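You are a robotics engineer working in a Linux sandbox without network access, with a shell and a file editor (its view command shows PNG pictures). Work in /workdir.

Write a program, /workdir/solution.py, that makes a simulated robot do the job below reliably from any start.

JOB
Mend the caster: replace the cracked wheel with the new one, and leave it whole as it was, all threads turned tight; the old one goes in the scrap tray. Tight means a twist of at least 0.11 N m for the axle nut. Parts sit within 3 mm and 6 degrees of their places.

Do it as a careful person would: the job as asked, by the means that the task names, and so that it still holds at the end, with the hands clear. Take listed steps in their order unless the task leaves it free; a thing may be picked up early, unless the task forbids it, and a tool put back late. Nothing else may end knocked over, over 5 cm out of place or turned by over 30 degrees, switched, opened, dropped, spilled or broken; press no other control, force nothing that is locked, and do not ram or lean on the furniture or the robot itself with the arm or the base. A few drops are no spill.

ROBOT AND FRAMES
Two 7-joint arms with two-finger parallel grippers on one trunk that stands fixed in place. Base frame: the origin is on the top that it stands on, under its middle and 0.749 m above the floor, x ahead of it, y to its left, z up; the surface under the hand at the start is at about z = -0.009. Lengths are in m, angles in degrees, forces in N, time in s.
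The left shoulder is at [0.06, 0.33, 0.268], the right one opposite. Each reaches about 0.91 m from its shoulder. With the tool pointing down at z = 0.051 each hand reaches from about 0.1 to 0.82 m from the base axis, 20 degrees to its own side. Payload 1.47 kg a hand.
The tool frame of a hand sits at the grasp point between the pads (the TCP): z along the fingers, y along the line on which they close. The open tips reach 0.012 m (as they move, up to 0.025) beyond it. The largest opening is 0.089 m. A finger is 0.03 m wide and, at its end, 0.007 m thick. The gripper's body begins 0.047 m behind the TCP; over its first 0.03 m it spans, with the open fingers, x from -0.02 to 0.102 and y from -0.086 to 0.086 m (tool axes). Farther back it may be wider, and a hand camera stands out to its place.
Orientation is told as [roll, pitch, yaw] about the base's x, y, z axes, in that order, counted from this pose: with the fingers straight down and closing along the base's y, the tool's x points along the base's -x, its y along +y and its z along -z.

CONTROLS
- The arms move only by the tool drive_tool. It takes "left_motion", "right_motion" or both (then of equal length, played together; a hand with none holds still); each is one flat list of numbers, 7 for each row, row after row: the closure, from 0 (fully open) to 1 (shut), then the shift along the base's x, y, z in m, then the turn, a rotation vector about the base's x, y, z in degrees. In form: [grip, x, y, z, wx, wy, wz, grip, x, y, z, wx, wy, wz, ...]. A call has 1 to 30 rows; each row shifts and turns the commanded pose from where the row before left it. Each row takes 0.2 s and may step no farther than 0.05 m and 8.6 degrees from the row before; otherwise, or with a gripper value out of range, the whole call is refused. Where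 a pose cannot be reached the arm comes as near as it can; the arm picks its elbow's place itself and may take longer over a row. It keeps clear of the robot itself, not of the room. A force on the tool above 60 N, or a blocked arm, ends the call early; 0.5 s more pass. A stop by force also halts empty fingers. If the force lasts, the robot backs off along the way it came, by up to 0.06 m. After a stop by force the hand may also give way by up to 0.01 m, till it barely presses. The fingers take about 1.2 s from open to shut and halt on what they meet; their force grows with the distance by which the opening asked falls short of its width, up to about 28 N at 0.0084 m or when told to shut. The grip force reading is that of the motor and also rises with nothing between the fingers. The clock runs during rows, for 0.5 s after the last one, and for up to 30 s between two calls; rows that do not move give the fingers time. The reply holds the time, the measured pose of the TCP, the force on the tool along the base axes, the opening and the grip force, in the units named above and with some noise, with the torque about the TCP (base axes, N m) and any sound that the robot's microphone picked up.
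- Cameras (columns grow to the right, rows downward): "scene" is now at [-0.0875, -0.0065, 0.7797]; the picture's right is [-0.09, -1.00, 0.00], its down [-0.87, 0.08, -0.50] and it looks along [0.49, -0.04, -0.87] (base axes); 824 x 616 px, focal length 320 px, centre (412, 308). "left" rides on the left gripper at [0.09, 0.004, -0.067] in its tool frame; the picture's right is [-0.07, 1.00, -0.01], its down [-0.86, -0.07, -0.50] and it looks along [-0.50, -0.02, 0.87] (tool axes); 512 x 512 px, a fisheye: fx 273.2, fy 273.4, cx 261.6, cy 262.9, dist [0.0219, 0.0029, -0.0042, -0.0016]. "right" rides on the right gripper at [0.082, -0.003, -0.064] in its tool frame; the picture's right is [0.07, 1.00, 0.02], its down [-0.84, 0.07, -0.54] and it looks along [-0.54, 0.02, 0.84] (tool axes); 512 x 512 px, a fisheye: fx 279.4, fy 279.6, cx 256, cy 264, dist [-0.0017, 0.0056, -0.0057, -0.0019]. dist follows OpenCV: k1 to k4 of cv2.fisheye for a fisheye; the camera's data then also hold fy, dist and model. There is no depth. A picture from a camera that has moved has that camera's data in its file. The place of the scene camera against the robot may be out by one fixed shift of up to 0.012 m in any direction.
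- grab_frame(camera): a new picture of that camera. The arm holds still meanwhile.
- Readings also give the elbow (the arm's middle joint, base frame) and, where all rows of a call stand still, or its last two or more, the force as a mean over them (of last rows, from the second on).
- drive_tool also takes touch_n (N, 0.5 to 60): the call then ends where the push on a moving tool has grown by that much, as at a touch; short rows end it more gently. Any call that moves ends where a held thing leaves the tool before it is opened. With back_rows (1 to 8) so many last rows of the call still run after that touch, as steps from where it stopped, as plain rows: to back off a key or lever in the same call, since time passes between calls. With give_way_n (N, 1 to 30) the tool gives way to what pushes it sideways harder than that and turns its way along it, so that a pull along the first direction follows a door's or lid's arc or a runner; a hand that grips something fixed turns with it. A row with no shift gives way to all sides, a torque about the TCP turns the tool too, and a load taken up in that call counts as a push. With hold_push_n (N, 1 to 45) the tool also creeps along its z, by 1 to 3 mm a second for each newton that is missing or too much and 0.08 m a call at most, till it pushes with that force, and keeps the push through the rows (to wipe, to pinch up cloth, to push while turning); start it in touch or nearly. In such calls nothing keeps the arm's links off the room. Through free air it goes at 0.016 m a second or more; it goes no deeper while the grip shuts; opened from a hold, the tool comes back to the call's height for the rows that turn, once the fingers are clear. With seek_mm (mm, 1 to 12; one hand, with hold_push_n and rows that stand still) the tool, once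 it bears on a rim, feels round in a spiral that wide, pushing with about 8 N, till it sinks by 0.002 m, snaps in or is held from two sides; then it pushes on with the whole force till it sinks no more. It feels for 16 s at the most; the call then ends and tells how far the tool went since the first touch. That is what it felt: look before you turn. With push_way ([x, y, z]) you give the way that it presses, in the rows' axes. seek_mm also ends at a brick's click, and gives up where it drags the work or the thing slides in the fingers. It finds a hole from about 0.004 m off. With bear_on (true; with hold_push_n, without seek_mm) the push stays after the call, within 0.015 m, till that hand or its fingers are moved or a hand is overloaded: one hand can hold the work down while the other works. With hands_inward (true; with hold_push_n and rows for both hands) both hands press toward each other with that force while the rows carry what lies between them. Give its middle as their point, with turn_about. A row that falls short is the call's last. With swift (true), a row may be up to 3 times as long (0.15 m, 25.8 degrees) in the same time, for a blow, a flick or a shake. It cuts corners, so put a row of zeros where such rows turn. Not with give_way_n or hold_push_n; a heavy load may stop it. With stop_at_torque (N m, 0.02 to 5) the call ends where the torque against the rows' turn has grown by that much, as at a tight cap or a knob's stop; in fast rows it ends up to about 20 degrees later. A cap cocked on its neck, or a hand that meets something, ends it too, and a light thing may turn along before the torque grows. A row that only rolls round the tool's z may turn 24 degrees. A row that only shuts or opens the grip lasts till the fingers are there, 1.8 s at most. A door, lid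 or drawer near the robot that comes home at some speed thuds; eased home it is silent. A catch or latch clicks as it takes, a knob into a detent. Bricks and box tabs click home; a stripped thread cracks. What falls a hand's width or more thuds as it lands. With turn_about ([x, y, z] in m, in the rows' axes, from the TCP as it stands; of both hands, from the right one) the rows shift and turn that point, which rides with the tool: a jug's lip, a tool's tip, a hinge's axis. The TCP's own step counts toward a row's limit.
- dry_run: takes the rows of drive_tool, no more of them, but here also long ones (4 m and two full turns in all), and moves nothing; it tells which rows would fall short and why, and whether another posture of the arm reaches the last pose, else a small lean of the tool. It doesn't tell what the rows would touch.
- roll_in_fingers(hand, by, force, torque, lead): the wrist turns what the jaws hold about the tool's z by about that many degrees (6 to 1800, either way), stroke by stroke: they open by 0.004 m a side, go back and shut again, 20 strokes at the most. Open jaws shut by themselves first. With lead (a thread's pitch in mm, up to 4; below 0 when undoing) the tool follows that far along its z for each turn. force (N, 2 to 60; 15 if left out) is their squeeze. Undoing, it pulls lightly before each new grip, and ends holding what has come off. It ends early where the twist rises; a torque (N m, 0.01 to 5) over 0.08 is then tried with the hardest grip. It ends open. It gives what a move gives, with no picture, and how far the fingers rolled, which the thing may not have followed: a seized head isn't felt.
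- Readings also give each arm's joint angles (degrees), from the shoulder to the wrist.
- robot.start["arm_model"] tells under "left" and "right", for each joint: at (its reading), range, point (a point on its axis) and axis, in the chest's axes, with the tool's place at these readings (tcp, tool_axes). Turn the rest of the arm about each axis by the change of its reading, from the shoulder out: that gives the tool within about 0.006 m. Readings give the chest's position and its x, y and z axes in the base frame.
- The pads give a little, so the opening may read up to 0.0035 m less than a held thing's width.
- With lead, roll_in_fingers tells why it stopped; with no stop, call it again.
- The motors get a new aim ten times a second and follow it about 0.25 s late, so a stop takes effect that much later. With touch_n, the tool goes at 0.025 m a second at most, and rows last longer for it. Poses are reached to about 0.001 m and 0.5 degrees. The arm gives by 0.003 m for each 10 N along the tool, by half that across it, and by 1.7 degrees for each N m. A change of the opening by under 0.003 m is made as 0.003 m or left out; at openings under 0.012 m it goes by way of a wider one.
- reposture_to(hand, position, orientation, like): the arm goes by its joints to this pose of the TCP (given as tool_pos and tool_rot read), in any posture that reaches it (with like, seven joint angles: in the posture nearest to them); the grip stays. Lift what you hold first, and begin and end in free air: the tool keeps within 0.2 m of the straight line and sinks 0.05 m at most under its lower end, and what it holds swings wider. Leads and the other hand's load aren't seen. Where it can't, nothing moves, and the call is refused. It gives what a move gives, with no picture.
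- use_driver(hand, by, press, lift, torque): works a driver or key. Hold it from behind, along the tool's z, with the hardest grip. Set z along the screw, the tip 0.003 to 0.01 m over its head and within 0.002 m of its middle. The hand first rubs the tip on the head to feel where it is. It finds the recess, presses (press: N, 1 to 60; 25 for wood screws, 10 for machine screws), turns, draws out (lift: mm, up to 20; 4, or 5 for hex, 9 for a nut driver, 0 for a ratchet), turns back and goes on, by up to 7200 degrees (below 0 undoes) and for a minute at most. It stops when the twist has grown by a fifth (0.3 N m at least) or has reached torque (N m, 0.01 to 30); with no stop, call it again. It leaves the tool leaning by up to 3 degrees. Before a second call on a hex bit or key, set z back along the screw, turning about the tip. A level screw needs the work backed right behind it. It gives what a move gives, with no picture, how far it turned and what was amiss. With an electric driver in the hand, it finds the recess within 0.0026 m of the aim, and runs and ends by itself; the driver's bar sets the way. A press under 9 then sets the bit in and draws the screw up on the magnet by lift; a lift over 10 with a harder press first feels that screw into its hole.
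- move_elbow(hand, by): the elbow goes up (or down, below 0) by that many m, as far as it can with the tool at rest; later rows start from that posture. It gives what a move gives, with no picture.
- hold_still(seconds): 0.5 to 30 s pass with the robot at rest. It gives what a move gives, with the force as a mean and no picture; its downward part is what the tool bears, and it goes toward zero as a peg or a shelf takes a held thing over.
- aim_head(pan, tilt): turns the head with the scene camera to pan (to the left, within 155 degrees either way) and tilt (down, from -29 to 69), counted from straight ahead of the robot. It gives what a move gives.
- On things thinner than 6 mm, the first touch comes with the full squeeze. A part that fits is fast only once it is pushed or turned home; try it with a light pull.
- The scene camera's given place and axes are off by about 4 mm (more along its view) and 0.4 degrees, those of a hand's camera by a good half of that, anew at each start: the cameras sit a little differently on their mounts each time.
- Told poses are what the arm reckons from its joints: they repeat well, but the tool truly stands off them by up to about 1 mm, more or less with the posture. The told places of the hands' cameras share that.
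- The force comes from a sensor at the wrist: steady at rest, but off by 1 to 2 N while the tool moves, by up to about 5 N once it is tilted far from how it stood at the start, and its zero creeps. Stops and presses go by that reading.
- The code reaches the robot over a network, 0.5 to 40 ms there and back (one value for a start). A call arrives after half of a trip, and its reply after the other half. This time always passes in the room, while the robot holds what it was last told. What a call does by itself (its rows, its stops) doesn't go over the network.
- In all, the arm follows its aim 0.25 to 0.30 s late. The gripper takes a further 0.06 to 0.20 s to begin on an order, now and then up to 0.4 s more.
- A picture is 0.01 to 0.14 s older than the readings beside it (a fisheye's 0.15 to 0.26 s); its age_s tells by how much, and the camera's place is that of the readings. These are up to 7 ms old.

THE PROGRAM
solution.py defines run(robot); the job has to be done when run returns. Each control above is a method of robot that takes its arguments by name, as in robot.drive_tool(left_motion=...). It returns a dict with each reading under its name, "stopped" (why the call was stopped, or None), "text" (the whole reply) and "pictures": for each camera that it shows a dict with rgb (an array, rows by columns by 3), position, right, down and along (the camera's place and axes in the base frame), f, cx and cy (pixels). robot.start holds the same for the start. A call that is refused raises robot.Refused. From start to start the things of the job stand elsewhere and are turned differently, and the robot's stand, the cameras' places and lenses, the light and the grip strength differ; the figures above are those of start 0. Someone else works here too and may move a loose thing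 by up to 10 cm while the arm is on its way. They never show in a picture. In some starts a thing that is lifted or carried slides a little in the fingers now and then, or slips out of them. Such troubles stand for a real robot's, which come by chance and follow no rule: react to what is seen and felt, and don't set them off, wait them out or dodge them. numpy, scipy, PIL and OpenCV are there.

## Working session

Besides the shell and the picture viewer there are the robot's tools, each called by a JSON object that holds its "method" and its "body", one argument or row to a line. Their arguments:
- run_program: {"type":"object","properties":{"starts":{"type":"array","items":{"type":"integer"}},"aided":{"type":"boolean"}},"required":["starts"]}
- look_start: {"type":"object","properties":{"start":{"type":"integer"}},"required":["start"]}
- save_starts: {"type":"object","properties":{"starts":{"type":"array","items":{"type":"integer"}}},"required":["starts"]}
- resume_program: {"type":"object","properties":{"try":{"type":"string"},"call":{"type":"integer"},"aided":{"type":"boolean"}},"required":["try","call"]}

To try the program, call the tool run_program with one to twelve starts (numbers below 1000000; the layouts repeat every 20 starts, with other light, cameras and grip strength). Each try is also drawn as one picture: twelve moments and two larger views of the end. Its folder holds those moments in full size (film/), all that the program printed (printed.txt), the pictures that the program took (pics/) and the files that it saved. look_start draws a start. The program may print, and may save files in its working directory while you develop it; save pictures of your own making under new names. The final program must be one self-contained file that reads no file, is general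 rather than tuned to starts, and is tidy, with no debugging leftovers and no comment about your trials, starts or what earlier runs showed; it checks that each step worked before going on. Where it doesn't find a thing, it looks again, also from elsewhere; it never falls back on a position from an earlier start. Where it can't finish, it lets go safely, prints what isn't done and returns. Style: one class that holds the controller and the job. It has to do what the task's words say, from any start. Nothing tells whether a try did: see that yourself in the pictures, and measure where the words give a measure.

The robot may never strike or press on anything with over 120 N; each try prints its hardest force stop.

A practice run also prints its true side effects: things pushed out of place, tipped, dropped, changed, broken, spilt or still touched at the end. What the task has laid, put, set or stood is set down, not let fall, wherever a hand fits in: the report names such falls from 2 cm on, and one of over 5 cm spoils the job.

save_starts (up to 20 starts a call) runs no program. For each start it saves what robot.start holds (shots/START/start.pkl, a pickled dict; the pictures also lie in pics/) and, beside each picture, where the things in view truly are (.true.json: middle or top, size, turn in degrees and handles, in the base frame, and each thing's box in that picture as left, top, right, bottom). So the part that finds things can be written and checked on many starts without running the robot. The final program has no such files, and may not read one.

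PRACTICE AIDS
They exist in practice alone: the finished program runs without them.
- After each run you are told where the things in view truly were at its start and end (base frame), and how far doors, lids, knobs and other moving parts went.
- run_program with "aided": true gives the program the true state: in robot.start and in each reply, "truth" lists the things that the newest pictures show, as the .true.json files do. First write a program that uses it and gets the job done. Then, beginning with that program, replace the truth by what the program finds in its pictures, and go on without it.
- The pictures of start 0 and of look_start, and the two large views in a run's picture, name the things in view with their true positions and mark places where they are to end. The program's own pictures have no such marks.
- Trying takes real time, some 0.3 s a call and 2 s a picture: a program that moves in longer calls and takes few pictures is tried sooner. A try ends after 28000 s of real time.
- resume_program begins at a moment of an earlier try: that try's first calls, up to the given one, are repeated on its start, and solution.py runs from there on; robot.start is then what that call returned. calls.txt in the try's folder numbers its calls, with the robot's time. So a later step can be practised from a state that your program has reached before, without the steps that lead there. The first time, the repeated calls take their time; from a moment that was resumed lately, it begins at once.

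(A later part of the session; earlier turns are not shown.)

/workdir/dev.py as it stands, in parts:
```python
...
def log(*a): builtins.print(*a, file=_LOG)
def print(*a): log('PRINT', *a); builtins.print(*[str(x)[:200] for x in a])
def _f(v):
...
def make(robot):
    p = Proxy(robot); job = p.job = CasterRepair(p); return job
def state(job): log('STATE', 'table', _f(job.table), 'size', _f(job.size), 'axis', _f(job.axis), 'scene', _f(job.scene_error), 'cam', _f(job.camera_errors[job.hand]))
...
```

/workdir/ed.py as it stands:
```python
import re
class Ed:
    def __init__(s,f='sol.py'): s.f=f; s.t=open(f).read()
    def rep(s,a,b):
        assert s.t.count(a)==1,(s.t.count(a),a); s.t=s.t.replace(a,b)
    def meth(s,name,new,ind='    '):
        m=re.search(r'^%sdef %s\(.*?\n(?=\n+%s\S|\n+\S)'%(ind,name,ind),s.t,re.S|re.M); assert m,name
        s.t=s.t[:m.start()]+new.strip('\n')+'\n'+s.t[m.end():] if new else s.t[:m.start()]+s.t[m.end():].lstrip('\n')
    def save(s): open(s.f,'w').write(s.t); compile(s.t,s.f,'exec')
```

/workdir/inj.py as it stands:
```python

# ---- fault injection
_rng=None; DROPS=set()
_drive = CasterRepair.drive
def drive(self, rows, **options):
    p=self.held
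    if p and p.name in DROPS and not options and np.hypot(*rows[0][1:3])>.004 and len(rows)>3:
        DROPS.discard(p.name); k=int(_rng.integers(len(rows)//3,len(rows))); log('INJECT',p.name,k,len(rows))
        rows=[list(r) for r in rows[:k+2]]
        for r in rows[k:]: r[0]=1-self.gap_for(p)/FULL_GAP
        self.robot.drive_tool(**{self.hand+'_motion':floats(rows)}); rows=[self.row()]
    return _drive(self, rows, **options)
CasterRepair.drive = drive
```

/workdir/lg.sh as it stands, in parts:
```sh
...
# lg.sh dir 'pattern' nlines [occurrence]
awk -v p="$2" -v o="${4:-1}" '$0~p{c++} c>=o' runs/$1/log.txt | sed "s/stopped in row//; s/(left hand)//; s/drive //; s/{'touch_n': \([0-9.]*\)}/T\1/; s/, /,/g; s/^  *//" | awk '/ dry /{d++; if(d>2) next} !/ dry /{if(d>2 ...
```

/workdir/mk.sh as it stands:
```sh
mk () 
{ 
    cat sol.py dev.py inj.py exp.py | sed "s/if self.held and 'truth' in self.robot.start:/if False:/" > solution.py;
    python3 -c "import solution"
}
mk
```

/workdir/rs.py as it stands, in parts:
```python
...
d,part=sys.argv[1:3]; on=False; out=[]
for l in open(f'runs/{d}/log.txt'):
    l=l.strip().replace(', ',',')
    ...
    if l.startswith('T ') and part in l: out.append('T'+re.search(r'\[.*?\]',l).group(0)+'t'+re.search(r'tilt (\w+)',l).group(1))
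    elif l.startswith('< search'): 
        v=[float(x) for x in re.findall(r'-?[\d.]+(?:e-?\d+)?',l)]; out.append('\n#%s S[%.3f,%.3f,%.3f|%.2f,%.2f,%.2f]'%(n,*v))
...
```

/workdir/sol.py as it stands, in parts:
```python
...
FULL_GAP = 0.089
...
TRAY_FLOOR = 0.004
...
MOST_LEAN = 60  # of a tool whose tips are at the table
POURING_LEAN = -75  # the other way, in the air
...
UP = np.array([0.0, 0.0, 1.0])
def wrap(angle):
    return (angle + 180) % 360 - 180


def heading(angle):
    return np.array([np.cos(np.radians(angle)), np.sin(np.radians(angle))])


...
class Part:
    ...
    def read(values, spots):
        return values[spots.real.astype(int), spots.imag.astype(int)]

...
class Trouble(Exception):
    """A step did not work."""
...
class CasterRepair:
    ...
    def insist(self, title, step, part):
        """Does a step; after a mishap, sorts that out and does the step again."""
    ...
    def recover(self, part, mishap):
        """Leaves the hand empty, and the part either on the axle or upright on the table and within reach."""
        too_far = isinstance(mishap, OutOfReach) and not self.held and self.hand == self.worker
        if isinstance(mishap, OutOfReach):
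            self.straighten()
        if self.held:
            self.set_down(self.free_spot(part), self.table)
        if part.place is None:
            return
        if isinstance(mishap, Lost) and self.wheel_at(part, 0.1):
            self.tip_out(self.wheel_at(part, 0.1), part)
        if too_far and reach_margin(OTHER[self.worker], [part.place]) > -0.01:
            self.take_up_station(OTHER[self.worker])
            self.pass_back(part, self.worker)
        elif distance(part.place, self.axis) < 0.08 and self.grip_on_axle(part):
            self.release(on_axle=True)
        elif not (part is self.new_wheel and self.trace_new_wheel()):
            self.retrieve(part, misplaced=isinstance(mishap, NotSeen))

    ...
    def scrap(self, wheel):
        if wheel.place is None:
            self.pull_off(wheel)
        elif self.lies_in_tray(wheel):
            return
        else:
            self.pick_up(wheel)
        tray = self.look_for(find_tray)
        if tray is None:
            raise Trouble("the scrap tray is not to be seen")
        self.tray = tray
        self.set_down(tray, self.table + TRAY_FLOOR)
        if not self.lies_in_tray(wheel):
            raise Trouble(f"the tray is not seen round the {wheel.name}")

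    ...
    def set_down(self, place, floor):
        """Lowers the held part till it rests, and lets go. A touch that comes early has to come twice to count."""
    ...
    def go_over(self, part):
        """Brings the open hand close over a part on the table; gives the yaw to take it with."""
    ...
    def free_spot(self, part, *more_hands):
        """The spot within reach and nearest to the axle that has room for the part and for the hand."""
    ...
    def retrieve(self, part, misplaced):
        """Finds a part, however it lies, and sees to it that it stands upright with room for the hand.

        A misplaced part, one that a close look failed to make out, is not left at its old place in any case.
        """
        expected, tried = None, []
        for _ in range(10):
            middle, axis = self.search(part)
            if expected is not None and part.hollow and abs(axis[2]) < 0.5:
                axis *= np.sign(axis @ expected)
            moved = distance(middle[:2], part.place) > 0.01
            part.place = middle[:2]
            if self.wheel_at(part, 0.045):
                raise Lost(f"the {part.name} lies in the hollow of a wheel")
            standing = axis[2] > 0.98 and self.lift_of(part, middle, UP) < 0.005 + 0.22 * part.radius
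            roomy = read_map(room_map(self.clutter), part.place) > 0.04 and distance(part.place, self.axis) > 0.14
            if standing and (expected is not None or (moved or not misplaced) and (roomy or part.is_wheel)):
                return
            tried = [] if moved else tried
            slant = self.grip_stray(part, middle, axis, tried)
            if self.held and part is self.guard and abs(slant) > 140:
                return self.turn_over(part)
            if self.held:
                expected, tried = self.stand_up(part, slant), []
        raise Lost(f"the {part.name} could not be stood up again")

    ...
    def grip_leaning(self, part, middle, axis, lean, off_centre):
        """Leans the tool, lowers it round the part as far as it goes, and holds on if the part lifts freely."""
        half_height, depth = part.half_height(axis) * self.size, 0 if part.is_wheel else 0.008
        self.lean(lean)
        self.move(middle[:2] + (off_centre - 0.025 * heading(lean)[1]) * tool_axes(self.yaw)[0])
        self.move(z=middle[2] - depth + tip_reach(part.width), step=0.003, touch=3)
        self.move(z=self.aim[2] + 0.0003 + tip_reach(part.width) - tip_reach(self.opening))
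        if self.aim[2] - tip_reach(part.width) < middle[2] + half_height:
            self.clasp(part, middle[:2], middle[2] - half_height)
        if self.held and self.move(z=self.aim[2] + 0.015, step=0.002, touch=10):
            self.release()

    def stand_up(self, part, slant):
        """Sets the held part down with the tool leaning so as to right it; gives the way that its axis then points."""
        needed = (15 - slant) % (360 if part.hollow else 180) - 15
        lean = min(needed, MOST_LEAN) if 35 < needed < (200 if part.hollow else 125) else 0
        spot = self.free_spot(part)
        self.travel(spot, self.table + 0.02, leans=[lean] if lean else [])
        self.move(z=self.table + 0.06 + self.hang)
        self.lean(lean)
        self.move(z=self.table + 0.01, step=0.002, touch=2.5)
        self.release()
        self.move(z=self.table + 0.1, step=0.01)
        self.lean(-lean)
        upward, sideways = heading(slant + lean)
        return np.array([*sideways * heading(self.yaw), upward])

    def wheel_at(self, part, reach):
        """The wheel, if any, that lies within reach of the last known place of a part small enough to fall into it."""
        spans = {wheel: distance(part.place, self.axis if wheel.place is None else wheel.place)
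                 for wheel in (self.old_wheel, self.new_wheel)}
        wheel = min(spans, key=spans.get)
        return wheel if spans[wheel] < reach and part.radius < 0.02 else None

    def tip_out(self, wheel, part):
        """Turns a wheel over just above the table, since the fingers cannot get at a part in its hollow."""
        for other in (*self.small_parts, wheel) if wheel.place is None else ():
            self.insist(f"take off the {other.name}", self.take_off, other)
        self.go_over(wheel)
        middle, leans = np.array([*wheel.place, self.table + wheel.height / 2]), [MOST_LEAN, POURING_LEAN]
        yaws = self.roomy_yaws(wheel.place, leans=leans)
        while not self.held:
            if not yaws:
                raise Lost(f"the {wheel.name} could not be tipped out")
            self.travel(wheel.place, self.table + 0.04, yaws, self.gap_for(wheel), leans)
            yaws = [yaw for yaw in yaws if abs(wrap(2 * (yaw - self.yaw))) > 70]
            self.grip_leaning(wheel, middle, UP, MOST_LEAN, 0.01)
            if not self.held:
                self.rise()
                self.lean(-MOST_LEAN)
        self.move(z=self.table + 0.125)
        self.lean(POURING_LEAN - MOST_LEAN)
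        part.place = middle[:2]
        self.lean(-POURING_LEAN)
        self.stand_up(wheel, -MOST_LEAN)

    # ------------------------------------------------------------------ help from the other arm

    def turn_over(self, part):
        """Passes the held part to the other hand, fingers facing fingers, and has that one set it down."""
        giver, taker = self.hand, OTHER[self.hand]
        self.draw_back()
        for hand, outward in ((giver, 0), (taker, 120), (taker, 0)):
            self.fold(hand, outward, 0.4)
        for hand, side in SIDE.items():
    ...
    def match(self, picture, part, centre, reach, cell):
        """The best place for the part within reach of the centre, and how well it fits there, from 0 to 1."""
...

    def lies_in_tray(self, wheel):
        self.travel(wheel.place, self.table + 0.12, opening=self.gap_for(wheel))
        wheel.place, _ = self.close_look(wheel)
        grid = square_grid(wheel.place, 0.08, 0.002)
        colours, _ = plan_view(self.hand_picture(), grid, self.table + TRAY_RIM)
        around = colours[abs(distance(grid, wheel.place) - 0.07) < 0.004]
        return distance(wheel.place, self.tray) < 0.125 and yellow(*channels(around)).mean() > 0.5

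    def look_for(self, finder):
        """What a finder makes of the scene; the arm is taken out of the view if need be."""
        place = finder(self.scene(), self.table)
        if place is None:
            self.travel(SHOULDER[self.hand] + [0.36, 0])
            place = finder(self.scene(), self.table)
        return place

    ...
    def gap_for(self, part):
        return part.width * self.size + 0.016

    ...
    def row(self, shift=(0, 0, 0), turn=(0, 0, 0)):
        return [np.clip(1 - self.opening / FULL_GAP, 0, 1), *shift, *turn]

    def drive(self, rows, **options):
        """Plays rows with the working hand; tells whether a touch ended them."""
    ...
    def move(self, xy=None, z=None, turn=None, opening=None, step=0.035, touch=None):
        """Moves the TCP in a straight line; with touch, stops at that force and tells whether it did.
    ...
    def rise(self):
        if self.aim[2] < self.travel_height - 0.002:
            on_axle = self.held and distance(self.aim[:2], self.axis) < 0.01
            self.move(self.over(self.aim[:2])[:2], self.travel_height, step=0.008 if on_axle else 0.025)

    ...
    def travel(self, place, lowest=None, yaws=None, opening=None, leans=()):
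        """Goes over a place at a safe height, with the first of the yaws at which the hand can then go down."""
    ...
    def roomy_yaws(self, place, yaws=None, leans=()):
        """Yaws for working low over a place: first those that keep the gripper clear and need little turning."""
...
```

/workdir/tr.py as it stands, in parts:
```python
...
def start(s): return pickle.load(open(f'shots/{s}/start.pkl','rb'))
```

{"method": "run_program", "body": {
  "starts": [300,301,302,304,306,309,310,314],
  "aided": true
}}

```text
start 300: the program ran to its end; ended at 538 s after 367 calls; force stops 0; side effects: none; picture: runs/052_start300/film.png
truly, at the start (base frame, m): new wheel middle [0.055, -0.145, 0.006], turned 89.0 degrees; thread guard middle [0.264, -0.085, 0.068], turned -86.0 degrees; thick washer middle [0.264, -0.085, 0.085], turned -86.0 degrees; axle nut middle [0.264, -0.085, 0.093], turned -86.0 degrees; axle cap middle [0.264, -0.085, 0.108], turned -86.0 degrees; cracked wheel middle [0.264, -0.085, 0.046], turned -86.0 degrees; scrap top [0.272, 0.121, -0.005], turned -87.0 degrees; caster leaflet middle [0.511, -0.347, 0.123], turned -80.0 degrees; scrap tray middle [0.272, 0.121, 0.009], turned -87.0 degrees; duct tape middle [0.558, 0.083, 0.014], turned -82.0 degrees; washer rest middle [0.253, -0.396, -0.002], turned -27.0 degrees
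truly, at the end (base frame, m): new wheel middle [0.47, 0.178, 0.006], turned -17.0 degrees; thread guard middle [0.264, -0.085, 0.068], turned -86.0 degrees; axle spacer middle [0.265, -0.085, 0.078], turned -86.0 degrees; thick washer middle [0.068, -0.203, 0.004], turned 115.0 degrees; axle cap middle [0.431, 0.0, -0.002], turned -57.0 degrees; cracked wheel middle [0.264, -0.085, 0.046], turned -86.0 degrees; scrap top [0.272, 0.121, -0.005], turned -87.0 degrees; scrap tray middle [0.272, 0.121, 0.009], turned -87.0 degrees; duct tape middle [0.558, 0.083, 0.014], turned -82.0 degrees
washer new
Trying again to off washer: the washer slipped out of the fingers.
Trying again to off washer: the washer lies in the hollow of a wheel.
Trying again to off washer: the left arm does not reach [ 0.07 -0.2 ].
Trying again to off washer: the left arm does not reach [ 0.07 -0.2 ].
Trying again to off washer: the left arm does not reach [ 0.07 -0.2 ].
, *a, **k)
  File "solution.py", line 1195, in travel
    raise OutOfReach(f"the {self.hand} arm does not reach {np.round(place, 2)}")
<run_path>.OutOfReach: the left arm does not reach [ 0.07 -0.2 ]

start 301: the program ran to its end; ended at 548 s after 268 calls; force stops 0; side effects: none; picture: runs/052_start301/film.png
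truly, at the start (base frame, m): new wheel middle [0.224, -0.172, 0.015], turned 164.0 degrees; thread guard middle [0.307, -0.015, 0.077], turned -94.0 degrees; axle spacer middle [0.307, -0.015, 0.087], turned -94.0 degrees; thick washer middle [0.307, -0.015, 0.094], turned -94.0 degrees; axle nut middle [0.307, -0.015, 0.102], turned -94.0 degrees; axle cap middle [0.307, -0.015, 0.117], turned -94.0 degrees; cracked wheel middle [0.307, -0.015, 0.055], turned -94.0 degrees; scrap top [0.339, 0.185, 0.004], turned -94.0 degrees; scrap tray middle [0.339, 0.185, 0.018], turned -94.0 degrees; caster leaflet middle [0.522, -0.348, 0.129], turned -107.0 degrees; duct tape middle [0.631, 0.178, 0.023], turned -81.0 degrees; washer rest middle [0.267, -0.37, 0.007], turned -46.0 degrees; rubber mallet middle [0.616, 0.437, 0.027], turned -63.0 degrees
truly, at the end (base frame, m): wheel bearing middle [0.307, -0.015, 0.038], turned -93.0 degrees; new wheel middle [0.224, -0.172, 0.015], turned 164.0 degrees; wheel bearing middle [0.36, 0.369, 0.007], turned 24.0 degrees; thread guard middle [0.612, 0.053, 0.005], turned -94.0 degrees; axle spacer middle [0.167, 0.071, 0.004], turned -124.0 degrees; thick washer middle [0.543, 0.104, 0.001], turned -79.0 degrees; axle nut middle [0.55, 0.005, 0.005], turned -113.0 degrees; axle cap middle [0.511, 0.049, 0.007], turned -94.0 degrees; cracked wheel middle [0.58, 0.3, 0.041], turned -77.0 degrees; scrap top [0.339, 0.182, 0.004], turned -95.0 degrees; scrap tray middle [0.339, 0.182, 0.018], turned -95.0 degrees; rubber mallet middle [0.615, 0.436, 0.027], turned -62.0 degrees; duct tape middle [0.631, 0.178, 0.023], turned -81.0 degrees
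bearing axle
Trying again to off bearing: the bearing slipped out of the fingers.
Trying again to off bearing: the bearing lies in the hollow of a wheel.
RESULT ok

start 302: the program ran to its end; ended at 852 s after 685 calls; force stops 0; side effects: none; picture: runs/052_start302/film.png
truly, at the start (base frame, m): 
truly, at the end (base frame, m): new wheel middle [0.332, 0.401, 0.008], turned -33.0 degrees; thread guard middle [0.223, -0.14, 0.07], turned -87.0 degrees; axle spacer middle [0.327, -0.029, -0.003], turned 141.0 degrees; thick washer middle [0.357, 0.276, -0.006], turned -78.0 degrees; axle nut middle [0.386, 0.213, -0.002], turned 77.0 degrees; axle cap middle [0.381, -0.02, 0.0], turned -39.0 degrees; cracked wheel middle [0.223, -0.14, 0.047], turned -86.0 degrees; scrap top [0.22, 0.106, -0.004], turned -81.0 degrees; rubber mallet middle [0.448, 0.364, 0.021], turned -76.0 degrees
spacer new
Trying again to off spacer: the spacer slipped out of the fingers.
Trying again to off spacer: the spacer is nowhere to be seen.
Trying again to off spacer: the left arm does not reach [ 0.07 -0.02].
Trying again to bring the spacer within reach: the right arm does not reach [ 0.07 -0.02].
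RESULT ok

start 304: the program ran to its end; ended at 552 s after 227 calls; force stops 0; side effects: none; picture: runs/052_start304/film.png
truly, at the start (base frame, m): new wheel middle [0.18, -0.182, 0.014], turned -93.0 degrees; thread guard middle [0.286, -0.129, 0.073], turned -95.0 degrees; axle spacer middle [0.286, -0.129, 0.083], turned -95.0 degrees; thick washer middle [0.286, -0.129, 0.089], turned -95.0 degrees; axle nut middle [0.286, -0.129, 0.097], turned -95.0 degrees; axle cap middle [0.286, -0.129, 0.111], turned -95.0 degrees; cracked wheel middle [0.286, -0.129, 0.052], turned -95.0 degrees; scrap top [0.332, 0.077, 0.003], turned -87.0 degrees; caster leaflet middle [0.469, -0.465, 0.133], turned -93.0 degrees; duct tape middle [0.596, 0.052, 0.025], turned -145.0 degrees; rubber mallet middle [0.6, 0.345, 0.028], turned -106.0 degrees; washer rest middle [0.218, -0.467, 0.007], turned -45.0 degrees; scrap tray middle [0.332, 0.077, 0.015], turned -87.0 degrees
truly, at the end (base frame, m): 
washer axle
Trying again to off washer: the washer slipped out of the fingers.
Trying again to off washer: the washer lies in the hollow of a wheel.
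RESULT ok

start 306: the program ran to its end; ended at 850 s after 518 calls; force stops 0; side effects: none; picture: runs/052_start306/film.png
truly, at the start (base frame, m): new wheel middle [0.317, -0.238, 0.011], turned 97.0 degrees; thread guard middle [0.298, -0.031, 0.074], turned -92.0 degrees; thick washer middle [0.298, -0.031, 0.09], turned -92.0 degrees; axle nut middle [0.298, -0.031, 0.098], turned -92.0 degrees; axle cap middle [0.298, -0.031, 0.114], turned -92.0 degrees; cracked wheel middle [0.298, -0.031, 0.051], turned -92.0 degrees; scrap top [0.33, 0.196, -0.001], turned -96.0 degrees; scrap tray middle [0.33, 0.196, 0.012], turned -96.0 degrees; caster leaflet middle [0.538, -0.297, 0.124], turned -101.0 degrees
truly, at the end (base frame, m): wheel bearing middle [0.298, -0.03, 0.034], turned -92.0 degrees; new wheel middle [0.317, -0.238, 0.011], turned 97.0 degrees; wheel bearing middle [0.506, 0.109, 0.003], turned -107.0 degrees; thread guard middle [0.167, 0.073, 0.001], turned -121.0 degrees; axle spacer middle [0.507, 0.172, 0.0], turned 161.0 degrees; thick washer middle [0.478, 0.047, -0.003], turned -62.0 degrees; axle nut middle [0.215, -0.181, 0.001], turned 78.0 degrees; axle cap middle [0.158, -0.128, 0.003], turned -92.0 degrees; cracked wheel middle [0.447, 0.402, 0.011], turned 161.0 degrees; scrap top [0.33, 0.196, -0.001], turned -96.0 degrees; scrap tray middle [0.33, 0.196, 0.012], turned -96.0 degrees; rubber mallet middle [0.63, 0.428, 0.024], turned -116.0 degrees; duct tape middle [0.63, 0.112, 0.019], turned -66.0 degrees
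spacer axle
Trying again to off spacer: the spacer slipped out of the fingers.
Trying again to off spacer: the spacer is nowhere to be seen.
RESULT ok

start 309: the program ran to its end; ended at 1086 s after 690 calls; force stops 0; side effects: none; picture: runs/052_start309/film.png
truly, at the start (base frame, m): new wheel middle [0.188, -0.21, 0.014], turned 163.0 degrees; thread guard middle [0.222, -0.054, 0.076], turned -96.0 degrees; axle spacer middle [0.222, -0.054, 0.086], turned -96.0 degrees; thick washer middle [0.222, -0.054, 0.093], turned -96.0 degrees; axle nut middle [0.222, -0.054, 0.101], turned -96.0 degrees; axle cap middle [0.222, -0.054, 0.116], turned -96.0 degrees; cracked wheel middle [0.222, -0.054, 0.054], turned -96.0 degrees; scrap top [0.271, 0.154, 0.003], turned -95.0 degrees; caster leaflet middle [0.475, -0.322, 0.141], turned -103.0 degrees; scrap tray middle [0.271, 0.154, 0.016], turned -95.0 degrees; duct tape middle [0.569, 0.078, 0.025], turned -111.0 degrees; rubber mallet middle [0.569, 0.355, 0.027], turned -70.0 degrees; washer rest middle [0.208, -0.403, 0.006], turned 113.0 degrees
truly, at the end (base frame, m): wheel bearing middle [0.222, -0.054, 0.037], turned -96.0 degrees; new wheel middle [0.188, -0.21, 0.014], turned 163.0 degrees; cracked wheel middle [0.03, -0.194, 0.016], turned 107.0 degrees; scrap top [0.271, 0.154, 0.003], turned -95.0 degrees; washer rest middle [0.208, -0.403, 0.006], turned 113.0 degrees; caster leaflet middle [0.475, -0.322, 0.141], turned -103.0 degrees; scrap tray middle [0.271, 0.154, 0.016], turned -95.0 degrees; duct tape middle [0.569, 0.078, 0.025], turned -111.0 degrees
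washer axle
Trying again to off washer: the washer slipped out of the fingers.
Trying again to off washer: the washer lies in the hollow of a wheel.
Trying again to off washer: the left arm fell short.
Trying again to bring the washer within reach: the washer does not stand where it was.
Trying again to bring the washer within reach: the washer lies in the hollow of a wheel.
Trying again to bring the washer within reach: the right arm does not reach [0.42 0.47].
Trying again to bring the washer within reach: the washer lies in the hollow of a wheel.
Trying again to bring the washer within reach: the right arm does not reach [0.42 0.47].
Trying again to off washer: the washer lies in the hollow of a wheel.
Trying again to off washer: the cracked wheel slipped out of the fingers.
tion.py", line 1323, in g
    r = f(self, *a, **k)
  File "solution.py", line 973, in search
    raise Lost(f"the {part.name} is nowhere to be seen")
<run_path>.Lost: the washer is nowhere to be seen

start 310: the program ran to its end; ended at 722 s after 375 calls; force stops 0; side effects: none; picture: runs/052_start310/film.png
truly, at the start (base frame, m): new wheel middle [0.163, -0.093, 0.005], turned 121.0 degrees; thread guard middle [0.278, -0.026, 0.066], turned -93.0 degrees; axle spacer middle [0.278, -0.026, 0.075], turned -93.0 degrees; thick washer middle [0.278, -0.026, 0.082], turned -93.0 degrees; axle nut middle [0.278, -0.026, 0.09], turned -93.0 degrees; axle cap middle [0.278, -0.026, 0.104], turned -93.0 degrees; cracked wheel middle [0.278, -0.026, 0.044], turned -93.0 degrees; scrap top [0.315, 0.183, -0.005], turned -101.0 degrees; scrap tray middle [0.315, 0.183, 0.009], turned -101.0 degrees; caster leaflet middle [0.468, -0.296, 0.119], turned -101.0 degrees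; rubber mallet middle [0.611, 0.403, 0.019], turned -85.0 degrees; duct tape middle [0.612, 0.119, 0.014], turned -124.0 degrees
truly, at the end (base frame, m): 
spacer axle
Trying again to off spacer: the spacer slipped out of the fingers.
Trying again to off spacer: the spacer lies in the hollow of a wheel.
Trying again to off spacer: the cracked wheel slipped out of the fingers.
Trying again to off spacer: the spacer lies in the hollow of a wheel.
RESULT ok

start 314: the program ran to its end; ended at 892 s after 513 calls; force stops 0; side effects: none; picture: runs/052_start314/film.png
truly, at the start (base frame, m): new wheel middle [0.28, -0.157, 0.006], turned 173.0 degrees; thread guard middle [0.302, -0.02, 0.07], turned -87.0 degrees; thick washer middle [0.302, -0.02, 0.087], turned -87.0 degrees; axle nut middle [0.302, -0.02, 0.095], turned -87.0 degrees; axle cap middle [0.302, -0.02, 0.11], turned -87.0 degrees; cracked wheel middle [0.302, -0.02, 0.047], turned -87.0 degrees; scrap top [0.318, 0.207, -0.005], turned -86.0 degrees; caster leaflet middle [0.579, -0.172, 0.131], turned -94.0 degrees; scrap tray middle [0.318, 0.207, 0.009], turned -86.0 degrees; washer rest middle [0.352, -0.36, -0.001], turned -70.0 degrees; duct tape middle [0.601, 0.199, 0.013], turned -42.0 degrees
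truly, at the end (base frame, m): wheel bearing middle [0.302, -0.019, 0.03], turned -87.0 degrees; new wheel middle [0.28, -0.157, 0.006], turned 173.0 degrees; wheel bearing middle [0.413, 0.263, 0.004], turned 56.0 degrees; axle spacer middle [0.482, 0.308, -0.005], turned -89.0 degrees; thick washer middle [0.49, 0.236, -0.007], turned -85.0 degrees; axle nut middle [0.166, 0.072, -0.004], turned -117.0 degrees; axle cap middle [0.154, -0.103, -0.001], turned -87.0 degrees; cracked wheel middle [0.376, 0.498, 0.006], turned -179.0 degrees; scrap top [0.318, 0.207, -0.005], turned -86.0 degrees; washer rest middle [0.352, -0.36, -0.001], turned -70.0 degrees; caster leaflet middle [0.579, -0.172, 0.131], turned -94.0 degrees
bearing axle
Trying again to off washer: the washer slipped out of the fingers.
Trying again to off bearing: the bearing slipped out of the fingers.
Trying again to off bearing: the bearing lies in the hollow of a wheel.
, in g
    r = f(self, *a, **k)
  File "solution.py", line 745, in retrieve
    raise Lost(f"the {part.name} lies in the hollow of a wheel")
<run_path>.Lost: the bearing lies in the hollow of a wheel
```

```bash
cd /workdir && cat > to.py <<'EOF'
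import sys,re
# story of tip-outs: to.py dir [n-th] [lines]
d=sys.argv[1]; k=int(sys.argv[2]) if len(sys.argv)>2 else 0; N=int(sys.argv[3]) if len(sys.argv)>3 else 22
L=open(f'runs/{d}/log.txt').read().split('\n')
i=[n for n,l in enumerate(L) if l.startswith('> tip_out')][k]
i=[n for n,l in enumerate(L) if n>i and l.startswith('> grip_leaning')][0]
out=[]
for l in L[i:]:
    l=l.strip().replace(', ',',').replace('0.','.')
    m=re.match(r'#(\d+) drive .*t [\d.]+ (\[.*?\]) (\[.*?\]) F (\[.*?\]) M .* g ([\d.]+)(.*)',l)
    if m: out.append(' '.join(m.groups()).replace('stopped in row','r').replace('(left hand):','')[:110])
    elif l.startswith(('T ','PRINT','< search','> grip_l')): out.append(l[:80])
print(d); print('\n'.join(out[:N]))
EOF
python3 to.py 052_start301 0 25; python3 to.py 052_start314 0 25; python3 to.py 052_start310 0 16;  python3 to.py 052_start309 0 16
```

```text
052_start301
> grip_leaning (cracked wheel,[.3697,.3894,.0146],[.0,.0,1.0],60,.0100)
189 [.3703,.3893,.171] [-.2,59.9,52.5] [.1,.0,-1.3] .0542 
190 [.3769,.3987,.1711] [-.6,59.9,52.3] [.3,.2,-1.3] .0542 
191 [.3765,.3986,.0841] [-.6,59.9,52.3] [.1,.2,-1.1] .0542 
192 [.3764,.3987,.0614] [-.6,59.9,52.3] [.1,.1,-1.2] .0542  r 10  TOUCH
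193 [.3765,.3987,.064] [-.6,59.9,52.3] [.2,.4,-1.1] .0542 
194 [.3763,.3989,.1714] [-.6,59.8,52.3] [.1,.2,-1.2] .0542 
195 [.3771,.399,.1718] [-.5,-.3,52.6] [-.3,.3,.4] .0542 
197 [.3693,.3894,.1714] [-.2,.3,97.6] [.1,-.1,.0] .0542 
> grip_leaning (cracked wheel,[.3697,.3894,.0146],[.0,.0,1.0],60,.0100)
198 [.3695,.3901,.1719] [.1,6.0,97.7] [.6,-.1,-1.4] .0542 
199 [.3671,.4019,.1718] [.2,6.0,97.8] [.6,-.3,-1.3] .0542 
200 [.3679,.4015,.0841] [.3,6.0,97.9] [.5,-.5,-1.4] .0542 
201 [.3681,.4016,.0418] [.3,6.0,97.8] [.5,-.4,-.9] .0542  r 15  TOUCH
202 [.368,.4015,.0438] [.3,6.0,97.8] [.5,-.6,-1.2] .0542 
203 [.368,.4014,.0437] [.3,6.0,97.9] [.7,-.2,-.6] .0397 
204 [.3675,.4009,.0591] [.3,59.9,97.9] [.4,.0,-5.1] .0397 
205 [.3676,.4011,.1242] [.3,59.9,97.9] [.3,-.3,-5.5] .0397 
206 [.3679,.4008,.1244] [.7,-74.9,97.6] [-.7,1.6,-3.3] .0397   ['heard: thud']
207 [.3677,.4015,.1243] [.4,.2,97.3] [-.3,.3,-3.5] .0397 
T wheel bearing [.443,.309,.007] yaw 23.0 tilt 0 [-.001,.015]
T cracked wheel [.365,.421,.099] yaw -104.0 tilt 60 [.029,.169]
T scrap [.339,.182,.004] yaw -95.0 tilt None None
T scrap tray [.339,.182,.018] yaw -95.0 tilt 0 [-.001,.037]
209 [.3674,.4012,.1771] [.4,.1,97.3] [-.5,.3,-3.3] .0397 
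052_start314
> grip_leaning (cracked wheel,[.4617,.4165,.0069],[.0,.0,1.0],60,.0100)
234 [.4623,.4156,.1631] [.6,6.2,79.1] [.9,-.1,.3] .0547 
235 [.4634,.4276,.1629] [.7,6.1,79.1] [.8,-.3,.4] .0547 
236 [.4644,.4274,.0762] [.7,6.1,79.2] [.9,-.1,.4] .0547 
237 [.4637,.4271,.0548] [.8,6.1,79.3] [.9,.0,.2] .0552  r 9  TOUCH
238 [.4641,.4282,.0567] [.7,6.1,79.2] [1.0,-.2,.3] .0552 
239 [.4639,.4274,.1639] [.7,6.0,79.2] [.7,-.3,.0] .0552 
240 [.464,.4274,.1639] [.7,.1,79.1] [.6,.1,-.4] .0552 
242 [.4618,.416,.1636] [.3,.1,123.6] [.3,-.3,-.5] .0552 
> grip_leaning (cracked wheel,[.4617,.4165,.0069],[.0,.0,1.0],60,.0100)
243 [.4614,.4161,.1632] [-.1,6.3,123.3] [.0,-1.1,.1] .0547 
244 [.455,.4261,.164] [-.1,6.2,123.4] [-.1,-1.3,.8] .0547 
245 [.4554,.4261,.0771] [-.1,6.2,123.4] [.0,-1.1,.7] .0547 
246 [.4555,.4259,.0343] [.0,6.2,123.4] [-.1,-1.2,1.5] .0552  r 15  TOUCH
247 [.4553,.4261,.0364] [-.2,6.1,123.3] [.3,-1.1,.5] .0552 
248 [.4554,.4262,.0367] [-.2,6.1,123.3] [.5,-.8,1.2] .0392 
249 [.4553,.426,.0522] [-.2,6.1,123.3] [.3,-1.3,-1.9] .0392 
250 [.4553,.4263,.1163] [-.2,6.1,123.3] [.3,-1.0,-1.8] .0392 
251 [.455,.426,.1161] [.3,-74.9,122.8] [-.2,-2.3,-2.4] .0392   ['heard: thud']
252 [.4552,.4261,.1166] [.4,.2,123.1] [.4,-.2,-2.6] .0392 
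T wheel bearing [.302,-.019,.03] yaw -87.0 tilt 0 [.022,.038]
T wheel bearing [.413,.263,.004] yaw 56.0 tilt 90 [-.015,.023]
T cracked wheel [.444,.443,.092] yaw -108.0 tilt 60 [.01,.173]
254 [.4553,.4258,.1721] [.4,.0,123.1] [.2,-.2,-2.8] .0392 
256 [.3858,.5041,.1723] [.2,.2,33.1] [.2,-.2,-2.4] .0392 
052_start310
> grip_leaning (cracked wheel,[.3524,.3724,.0062],[.0,.0,1.0],60,.0100)
195 [.3524,.3725,.1629] [-.5,6.1,-133.5] [-.5,-.6,.3] .0532 
196 [.3444,.364,.1625] [-.3,6.2,-133.5] [-.3,-.4,.4] .0532 
197 [.3447,.3637,.0757] [-.3,6.1,-133.4] [-.4,-.5,.4] .0532 
198 [.3452,.3639,.0419] [-.4,6.1,-133.5] [-.1,-.6,.4] .0532  r 14  TOUCH
199 [.3447,.3641,.0444] [-.4,6.1,-133.5] [-.3,-.4,.0] .0532 
200 [.3448,.3637,.0449] [-.6,6.1,-133.6] [.0,-1.9,2.6] .0364 
201 [.3445,.364,.0514] [-.4,6.1,-133.4] [-.4,-.5,.2] .0  r 4  the held thing left the tool
203 [.3444,.3641,.0512] [-.4,6.1,-133.5] [-.4,-.4,.3] .0536 
PRINT Trying again to off spacer: the cracked wheel slipped out of the fingers.
204 [.3441,.3637,.1631] [-.4,6.1,-133.5] [-.5,-.8,.5] .0536 
208 [.278,-.0259,.1626] [-.1,.3,-133.1] [-.5,-.1,.1] .0336 
209 [.2781,-.0262,.163] [.0,.1,122.1] [.0,-.5,.3] .0336 
210 [.2787,-.0256,.1163] [.0,.1,122.1] [.1,-.2,.0] .0336 
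211 [.2784,-.0256,.0979] [.0,.1,122.1] [-.2,-.2,.5] .0336 
212 [.2779,-.0259,.0978] [.0,.1,122.0] [-2.2,-1.4,.4] .0092 
052_start309
> grip_leaning (cracked wheel,[.4222,.4683,.0148],[.0,.0,1.0],60,.0100)
190 [.4225,.4682,.1711] [.1,6.2,-158.1] [2.1,-.9,-1.7] .0549 
191 [.4122,.4635,.1711] [-.3,6.1,-158.4] [2.3,-.8,-1.3] .0549 
192 [.4118,.464,.0847] [-.2,6.0,-158.3] [2.3,-.6,-1.7] .0549 
193 [.4132,.4623,.0593] [-.4,59.6,-158.0] [2.1,-.9,-1.6] .0549   ['left hand out of reach,approached as far as
PRINT Trying again to off washer: the left arm fell short.
195 [.4128,.4629,.1712] [-.4,59.6,-157.9] [2.2,-.6,-2.0] .0549 
196 [.4521,.4789,.3992] [.2,.2,-157.9] [.2,.0,.2] .0549 
198 [.2898,.0538,.4495] [-.2,.1,13.1] [.1,-.3,-.2] .0549 
199 [.29,.0534,.1728] [-.2,.0,13.1] [.0,.2,.2] .0549 
201 [.3006,.09,.1715] [.0,.1,16.2] [.5,-.3,.2] .0549 
202 [.3001,.0895,.4312] [.0,.1,16.1] [.3,-.1,.4] .0549 
203 [-.2764,-.3772,.4294] [.1,.2,8.1] [-.2,-.4,-.1] .0887 
208 [.1934,-.0274,.1695] [.3,.0,139.9] [.0,-.3,.1] .0425 
209 [.1939,-.0274,.0696] [.3,-.1,139.9] [.0,-.2,.2] .0425 
PRINT Trying again to bring the washer within reach: the washer does not stand w
```

```bash
cd /workdir && python3 to.py 052_start301 0 40 | tail -15; grep -A1 "> free_spot (cracked" runs/052_start301/log.txt | head; grep "< free_spot" runs/052_start301/log.txt | tr '\n' ' '
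```

```text
211 [.5659,.3199,.1766] [.6,.0,112.4] [-.3,.4,-3.5] .0397 
212 [.5658,.3209,.1031] [.7,.0,112.4] [-.1,.5,-3.0] .0397 
213 [.5665,.3201,.1043] [.6,59.6,112.4] [.5,-.5,-4.9] .0397 
214 [.5664,.3203,.0972] [1.1,59.6,112.9] [.2,-.1,-4.6] .0397  r 5  TOUCH
215 [.5665,.3204,.0973] [1.0,59.6,112.8] [.6,-.2,-1.6] .0539 
216 [.5663,.3202,.0992] [1.1,59.6,112.9] [.8,.0,-1.2] .0539 
217 [.5659,.3204,.0994] [.9,-.1,112.8] [.0,.3,-.1] .0539 
218 [.5657,.3201,.1716] [1.0,.0,112.8] [.1,.2,-.3] .0539 
220 [.3702,.3878,.1713] [.8,.6,-79.4] [-.3,.3,-.1] .0887 
T cracked wheel [.58,.3,.041] yaw -77.0 tilt 28 [-.006,.088]
224 [.2821,.371,.1705] [.4,.1,-79.4] [-.3,-.1,.3] .0887 
228 [.4422,.3086,.1714] [-.1,-.1,-93.4] [-.2,.1,.0] .0887 
232 [.352,.3132,.1709] [.0,-.1,-93.4] [-.1,.1,.0] .0887 
< search ([.4415,.3082,.0071],[-.0052,.0155,.9999])
236 [.4415,.3084,.1712] [.0,-.1,-119.9] [.2,.5,-.3] .0428 
> free_spot (cracked wheel)
    #170 pic 19 scene
--
> free_spot (cracked wheel)
    #208 pic 22 scene
< free_spot [0.174, 0.068] < free_spot [0.51, 0.048] < free_spot [0.55, 0.004] < free_spot [0.542, 0.104] < free_spot [0.166, 0.072] < free_spot [0.61, 0.052] < free_spot [0.37, 0.388] < free_spot [0.566, 0.32] < free_spot [0.358, 0.368] 
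```

```bash
cd /workdir && cat > /tmp/e.py <<'EOF'
from ed import *
e=Ed()
e.rep('''        if isinstance(mishap, Lost) and self.wheel_at(part, 0.1):
            self.tip_out(self.wheel_at(part, 0.1), part)
''','''        wheel = self.wheel_at(part, 0.1)
        if wheel and isinstance(mishap, Lost):
            self.insist(f"tip the {part.name} out of the {wheel.name}", lambda _: self.tip_out(wheel, part), wheel)
''')
e.meth('tip_out','''    def tip_out(self, wheel, part):
        """Turns a wheel over just above a free spot, since the fingers cannot get at a part in its hollow."""
        if wheel.place is None:
            for other in (*self.small_parts, wheel):
                self.insist(f"take off the {other.name}", self.take_off, other)
        else:
            self.grip_hub(wheel, [])
            self.park(wheel)
        self.grip_hub(wheel, [MOST_LEAN, POURING_LEAN])
        part.place = wheel.place
        self.move(z=self.table + 0.125)
        self.lean(POURING_LEAN - MOST_LEAN)
        self.lean(-POURING_LEAN)
        self.stand_up(wheel, -MOST_LEAN, self.locate_tray() if wheel is self.old_wheel else self.free_spot(wheel))
        self.go_over(wheel)

    def grip_hub(self, wheel, leans):
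        """Takes a wheel by the hub, with the first of the leans, at a yaw at which nothing is in the fingers' way."""
        self.go_over(wheel)
        yaws, lean = self.roomy_yaws(wheel.place, leans=leans), leans[0] if leans else 0
        while yaws:
            self.travel(wheel.place, self.table + 0.03, yaws, self.gap_for(wheel), leans)
            yaws = [yaw for yaw in yaws if abs(wrap(2 * (yaw - self.yaw))) > 50]
            self.grip_leaning(wheel, np.array([*wheel.place, self.table + wheel.height / 2]), UP, lean, 0.01 * bool(lean))
            if self.held:
                return
            self.rise()
            self.lean(-lean)
        raise Trouble(f"the fingers do not get at the hub of the {wheel.name}")
''')
e.rep('''        tray = self.look_for(find_tray)
        if tray is None:
            raise Trouble("the scrap tray is not to be seen")
        self.tray = tray
        self.set_down(tray, self.table + TRAY_FLOOR)
''','''        self.set_down(self.locate_tray(), self.table + TRAY_FLOOR)
''')
e.rep('''    def lies_in_tray(self, wheel):''','''    def locate_tray(self):
        tray = self.look_for(find_tray)
        if tray is None:
            raise Trouble("the scrap tray is not to be seen")
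        self.tray = tray
        return tray

    def lies_in_tray(self, wheel):''')
e.rep('def stand_up(self, part, slant):','def stand_up(self, part, slant, spot):')
e.rep('''        spot = self.free_spot(part)
        self.travel(spot, self.table + 0.02,''','''        self.travel(spot, self.table + 0.02,''')
e.rep('self.stand_up(part, slant), []','self.stand_up(part, slant, self.free_spot(part)), []')
e.rep('''< middle[2] + half_height:''','''< middle[2] + half_height - 0.005 * part.is_wheel:''')
e.save()
EOF
PYTHONPATH=. python3 /tmp/e.py && cat > exp.py <<'EOF'

def run(robot):
    j=make(robot); seed=int(abs(robot.start['left_tool_pos'][0])*1e4)+int(robot.start['pictures']['scene']['rgb'].sum()%1000); rng=np.random.default_rng(seed)
    name=str(rng.choice(['cap','nut','nut','washer','washer','spacer','bearing'])); phase,where=[('o','axle'),('f','axle'),('f','tray')][rng.integers(3)]; print(name,phase,where); todo=[1]
    def spoil(p,k):
        if p.name==name and k==phase and todo:
            todo.pop(); j.travel((j.axis if where=='axle' else j.old_wheel.place)+.035*heading(rng.uniform(0,360))); j.move(z=j.aim[2]-(.02 if where=='axle' else .09)); log('INJECT',p.name)
            j.robot.drive_tool(**{j.hand+'_motion':[1-j.gap_for(p)/FULL_GAP,0,0,0,0,0,0]}); j.drive([j.row()])
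    _park,_slip=j.park,j.slip_on
    def park(p): spoil(p,'o'); return _park(p)
    def slip_on(p): spoil(p,'f'); return _slip(p)
    j.park,j.slip_on=park,slip_on
    try: j.run()
    except Exception: print(traceback.format_exc()[-200:]); log(traceback.format_exc())
    state(j)
EOF
sed -i 's/str(x)\[:200\]/str(x)[:130]/' dev.py; awk 'length>120' sol.py; bash mk.sh
```

```text
            self.grip_leaning(wheel, np.array([*wheel.place, self.table + wheel.height / 2]), UP, lean, 0.01 * bool(lean))
```

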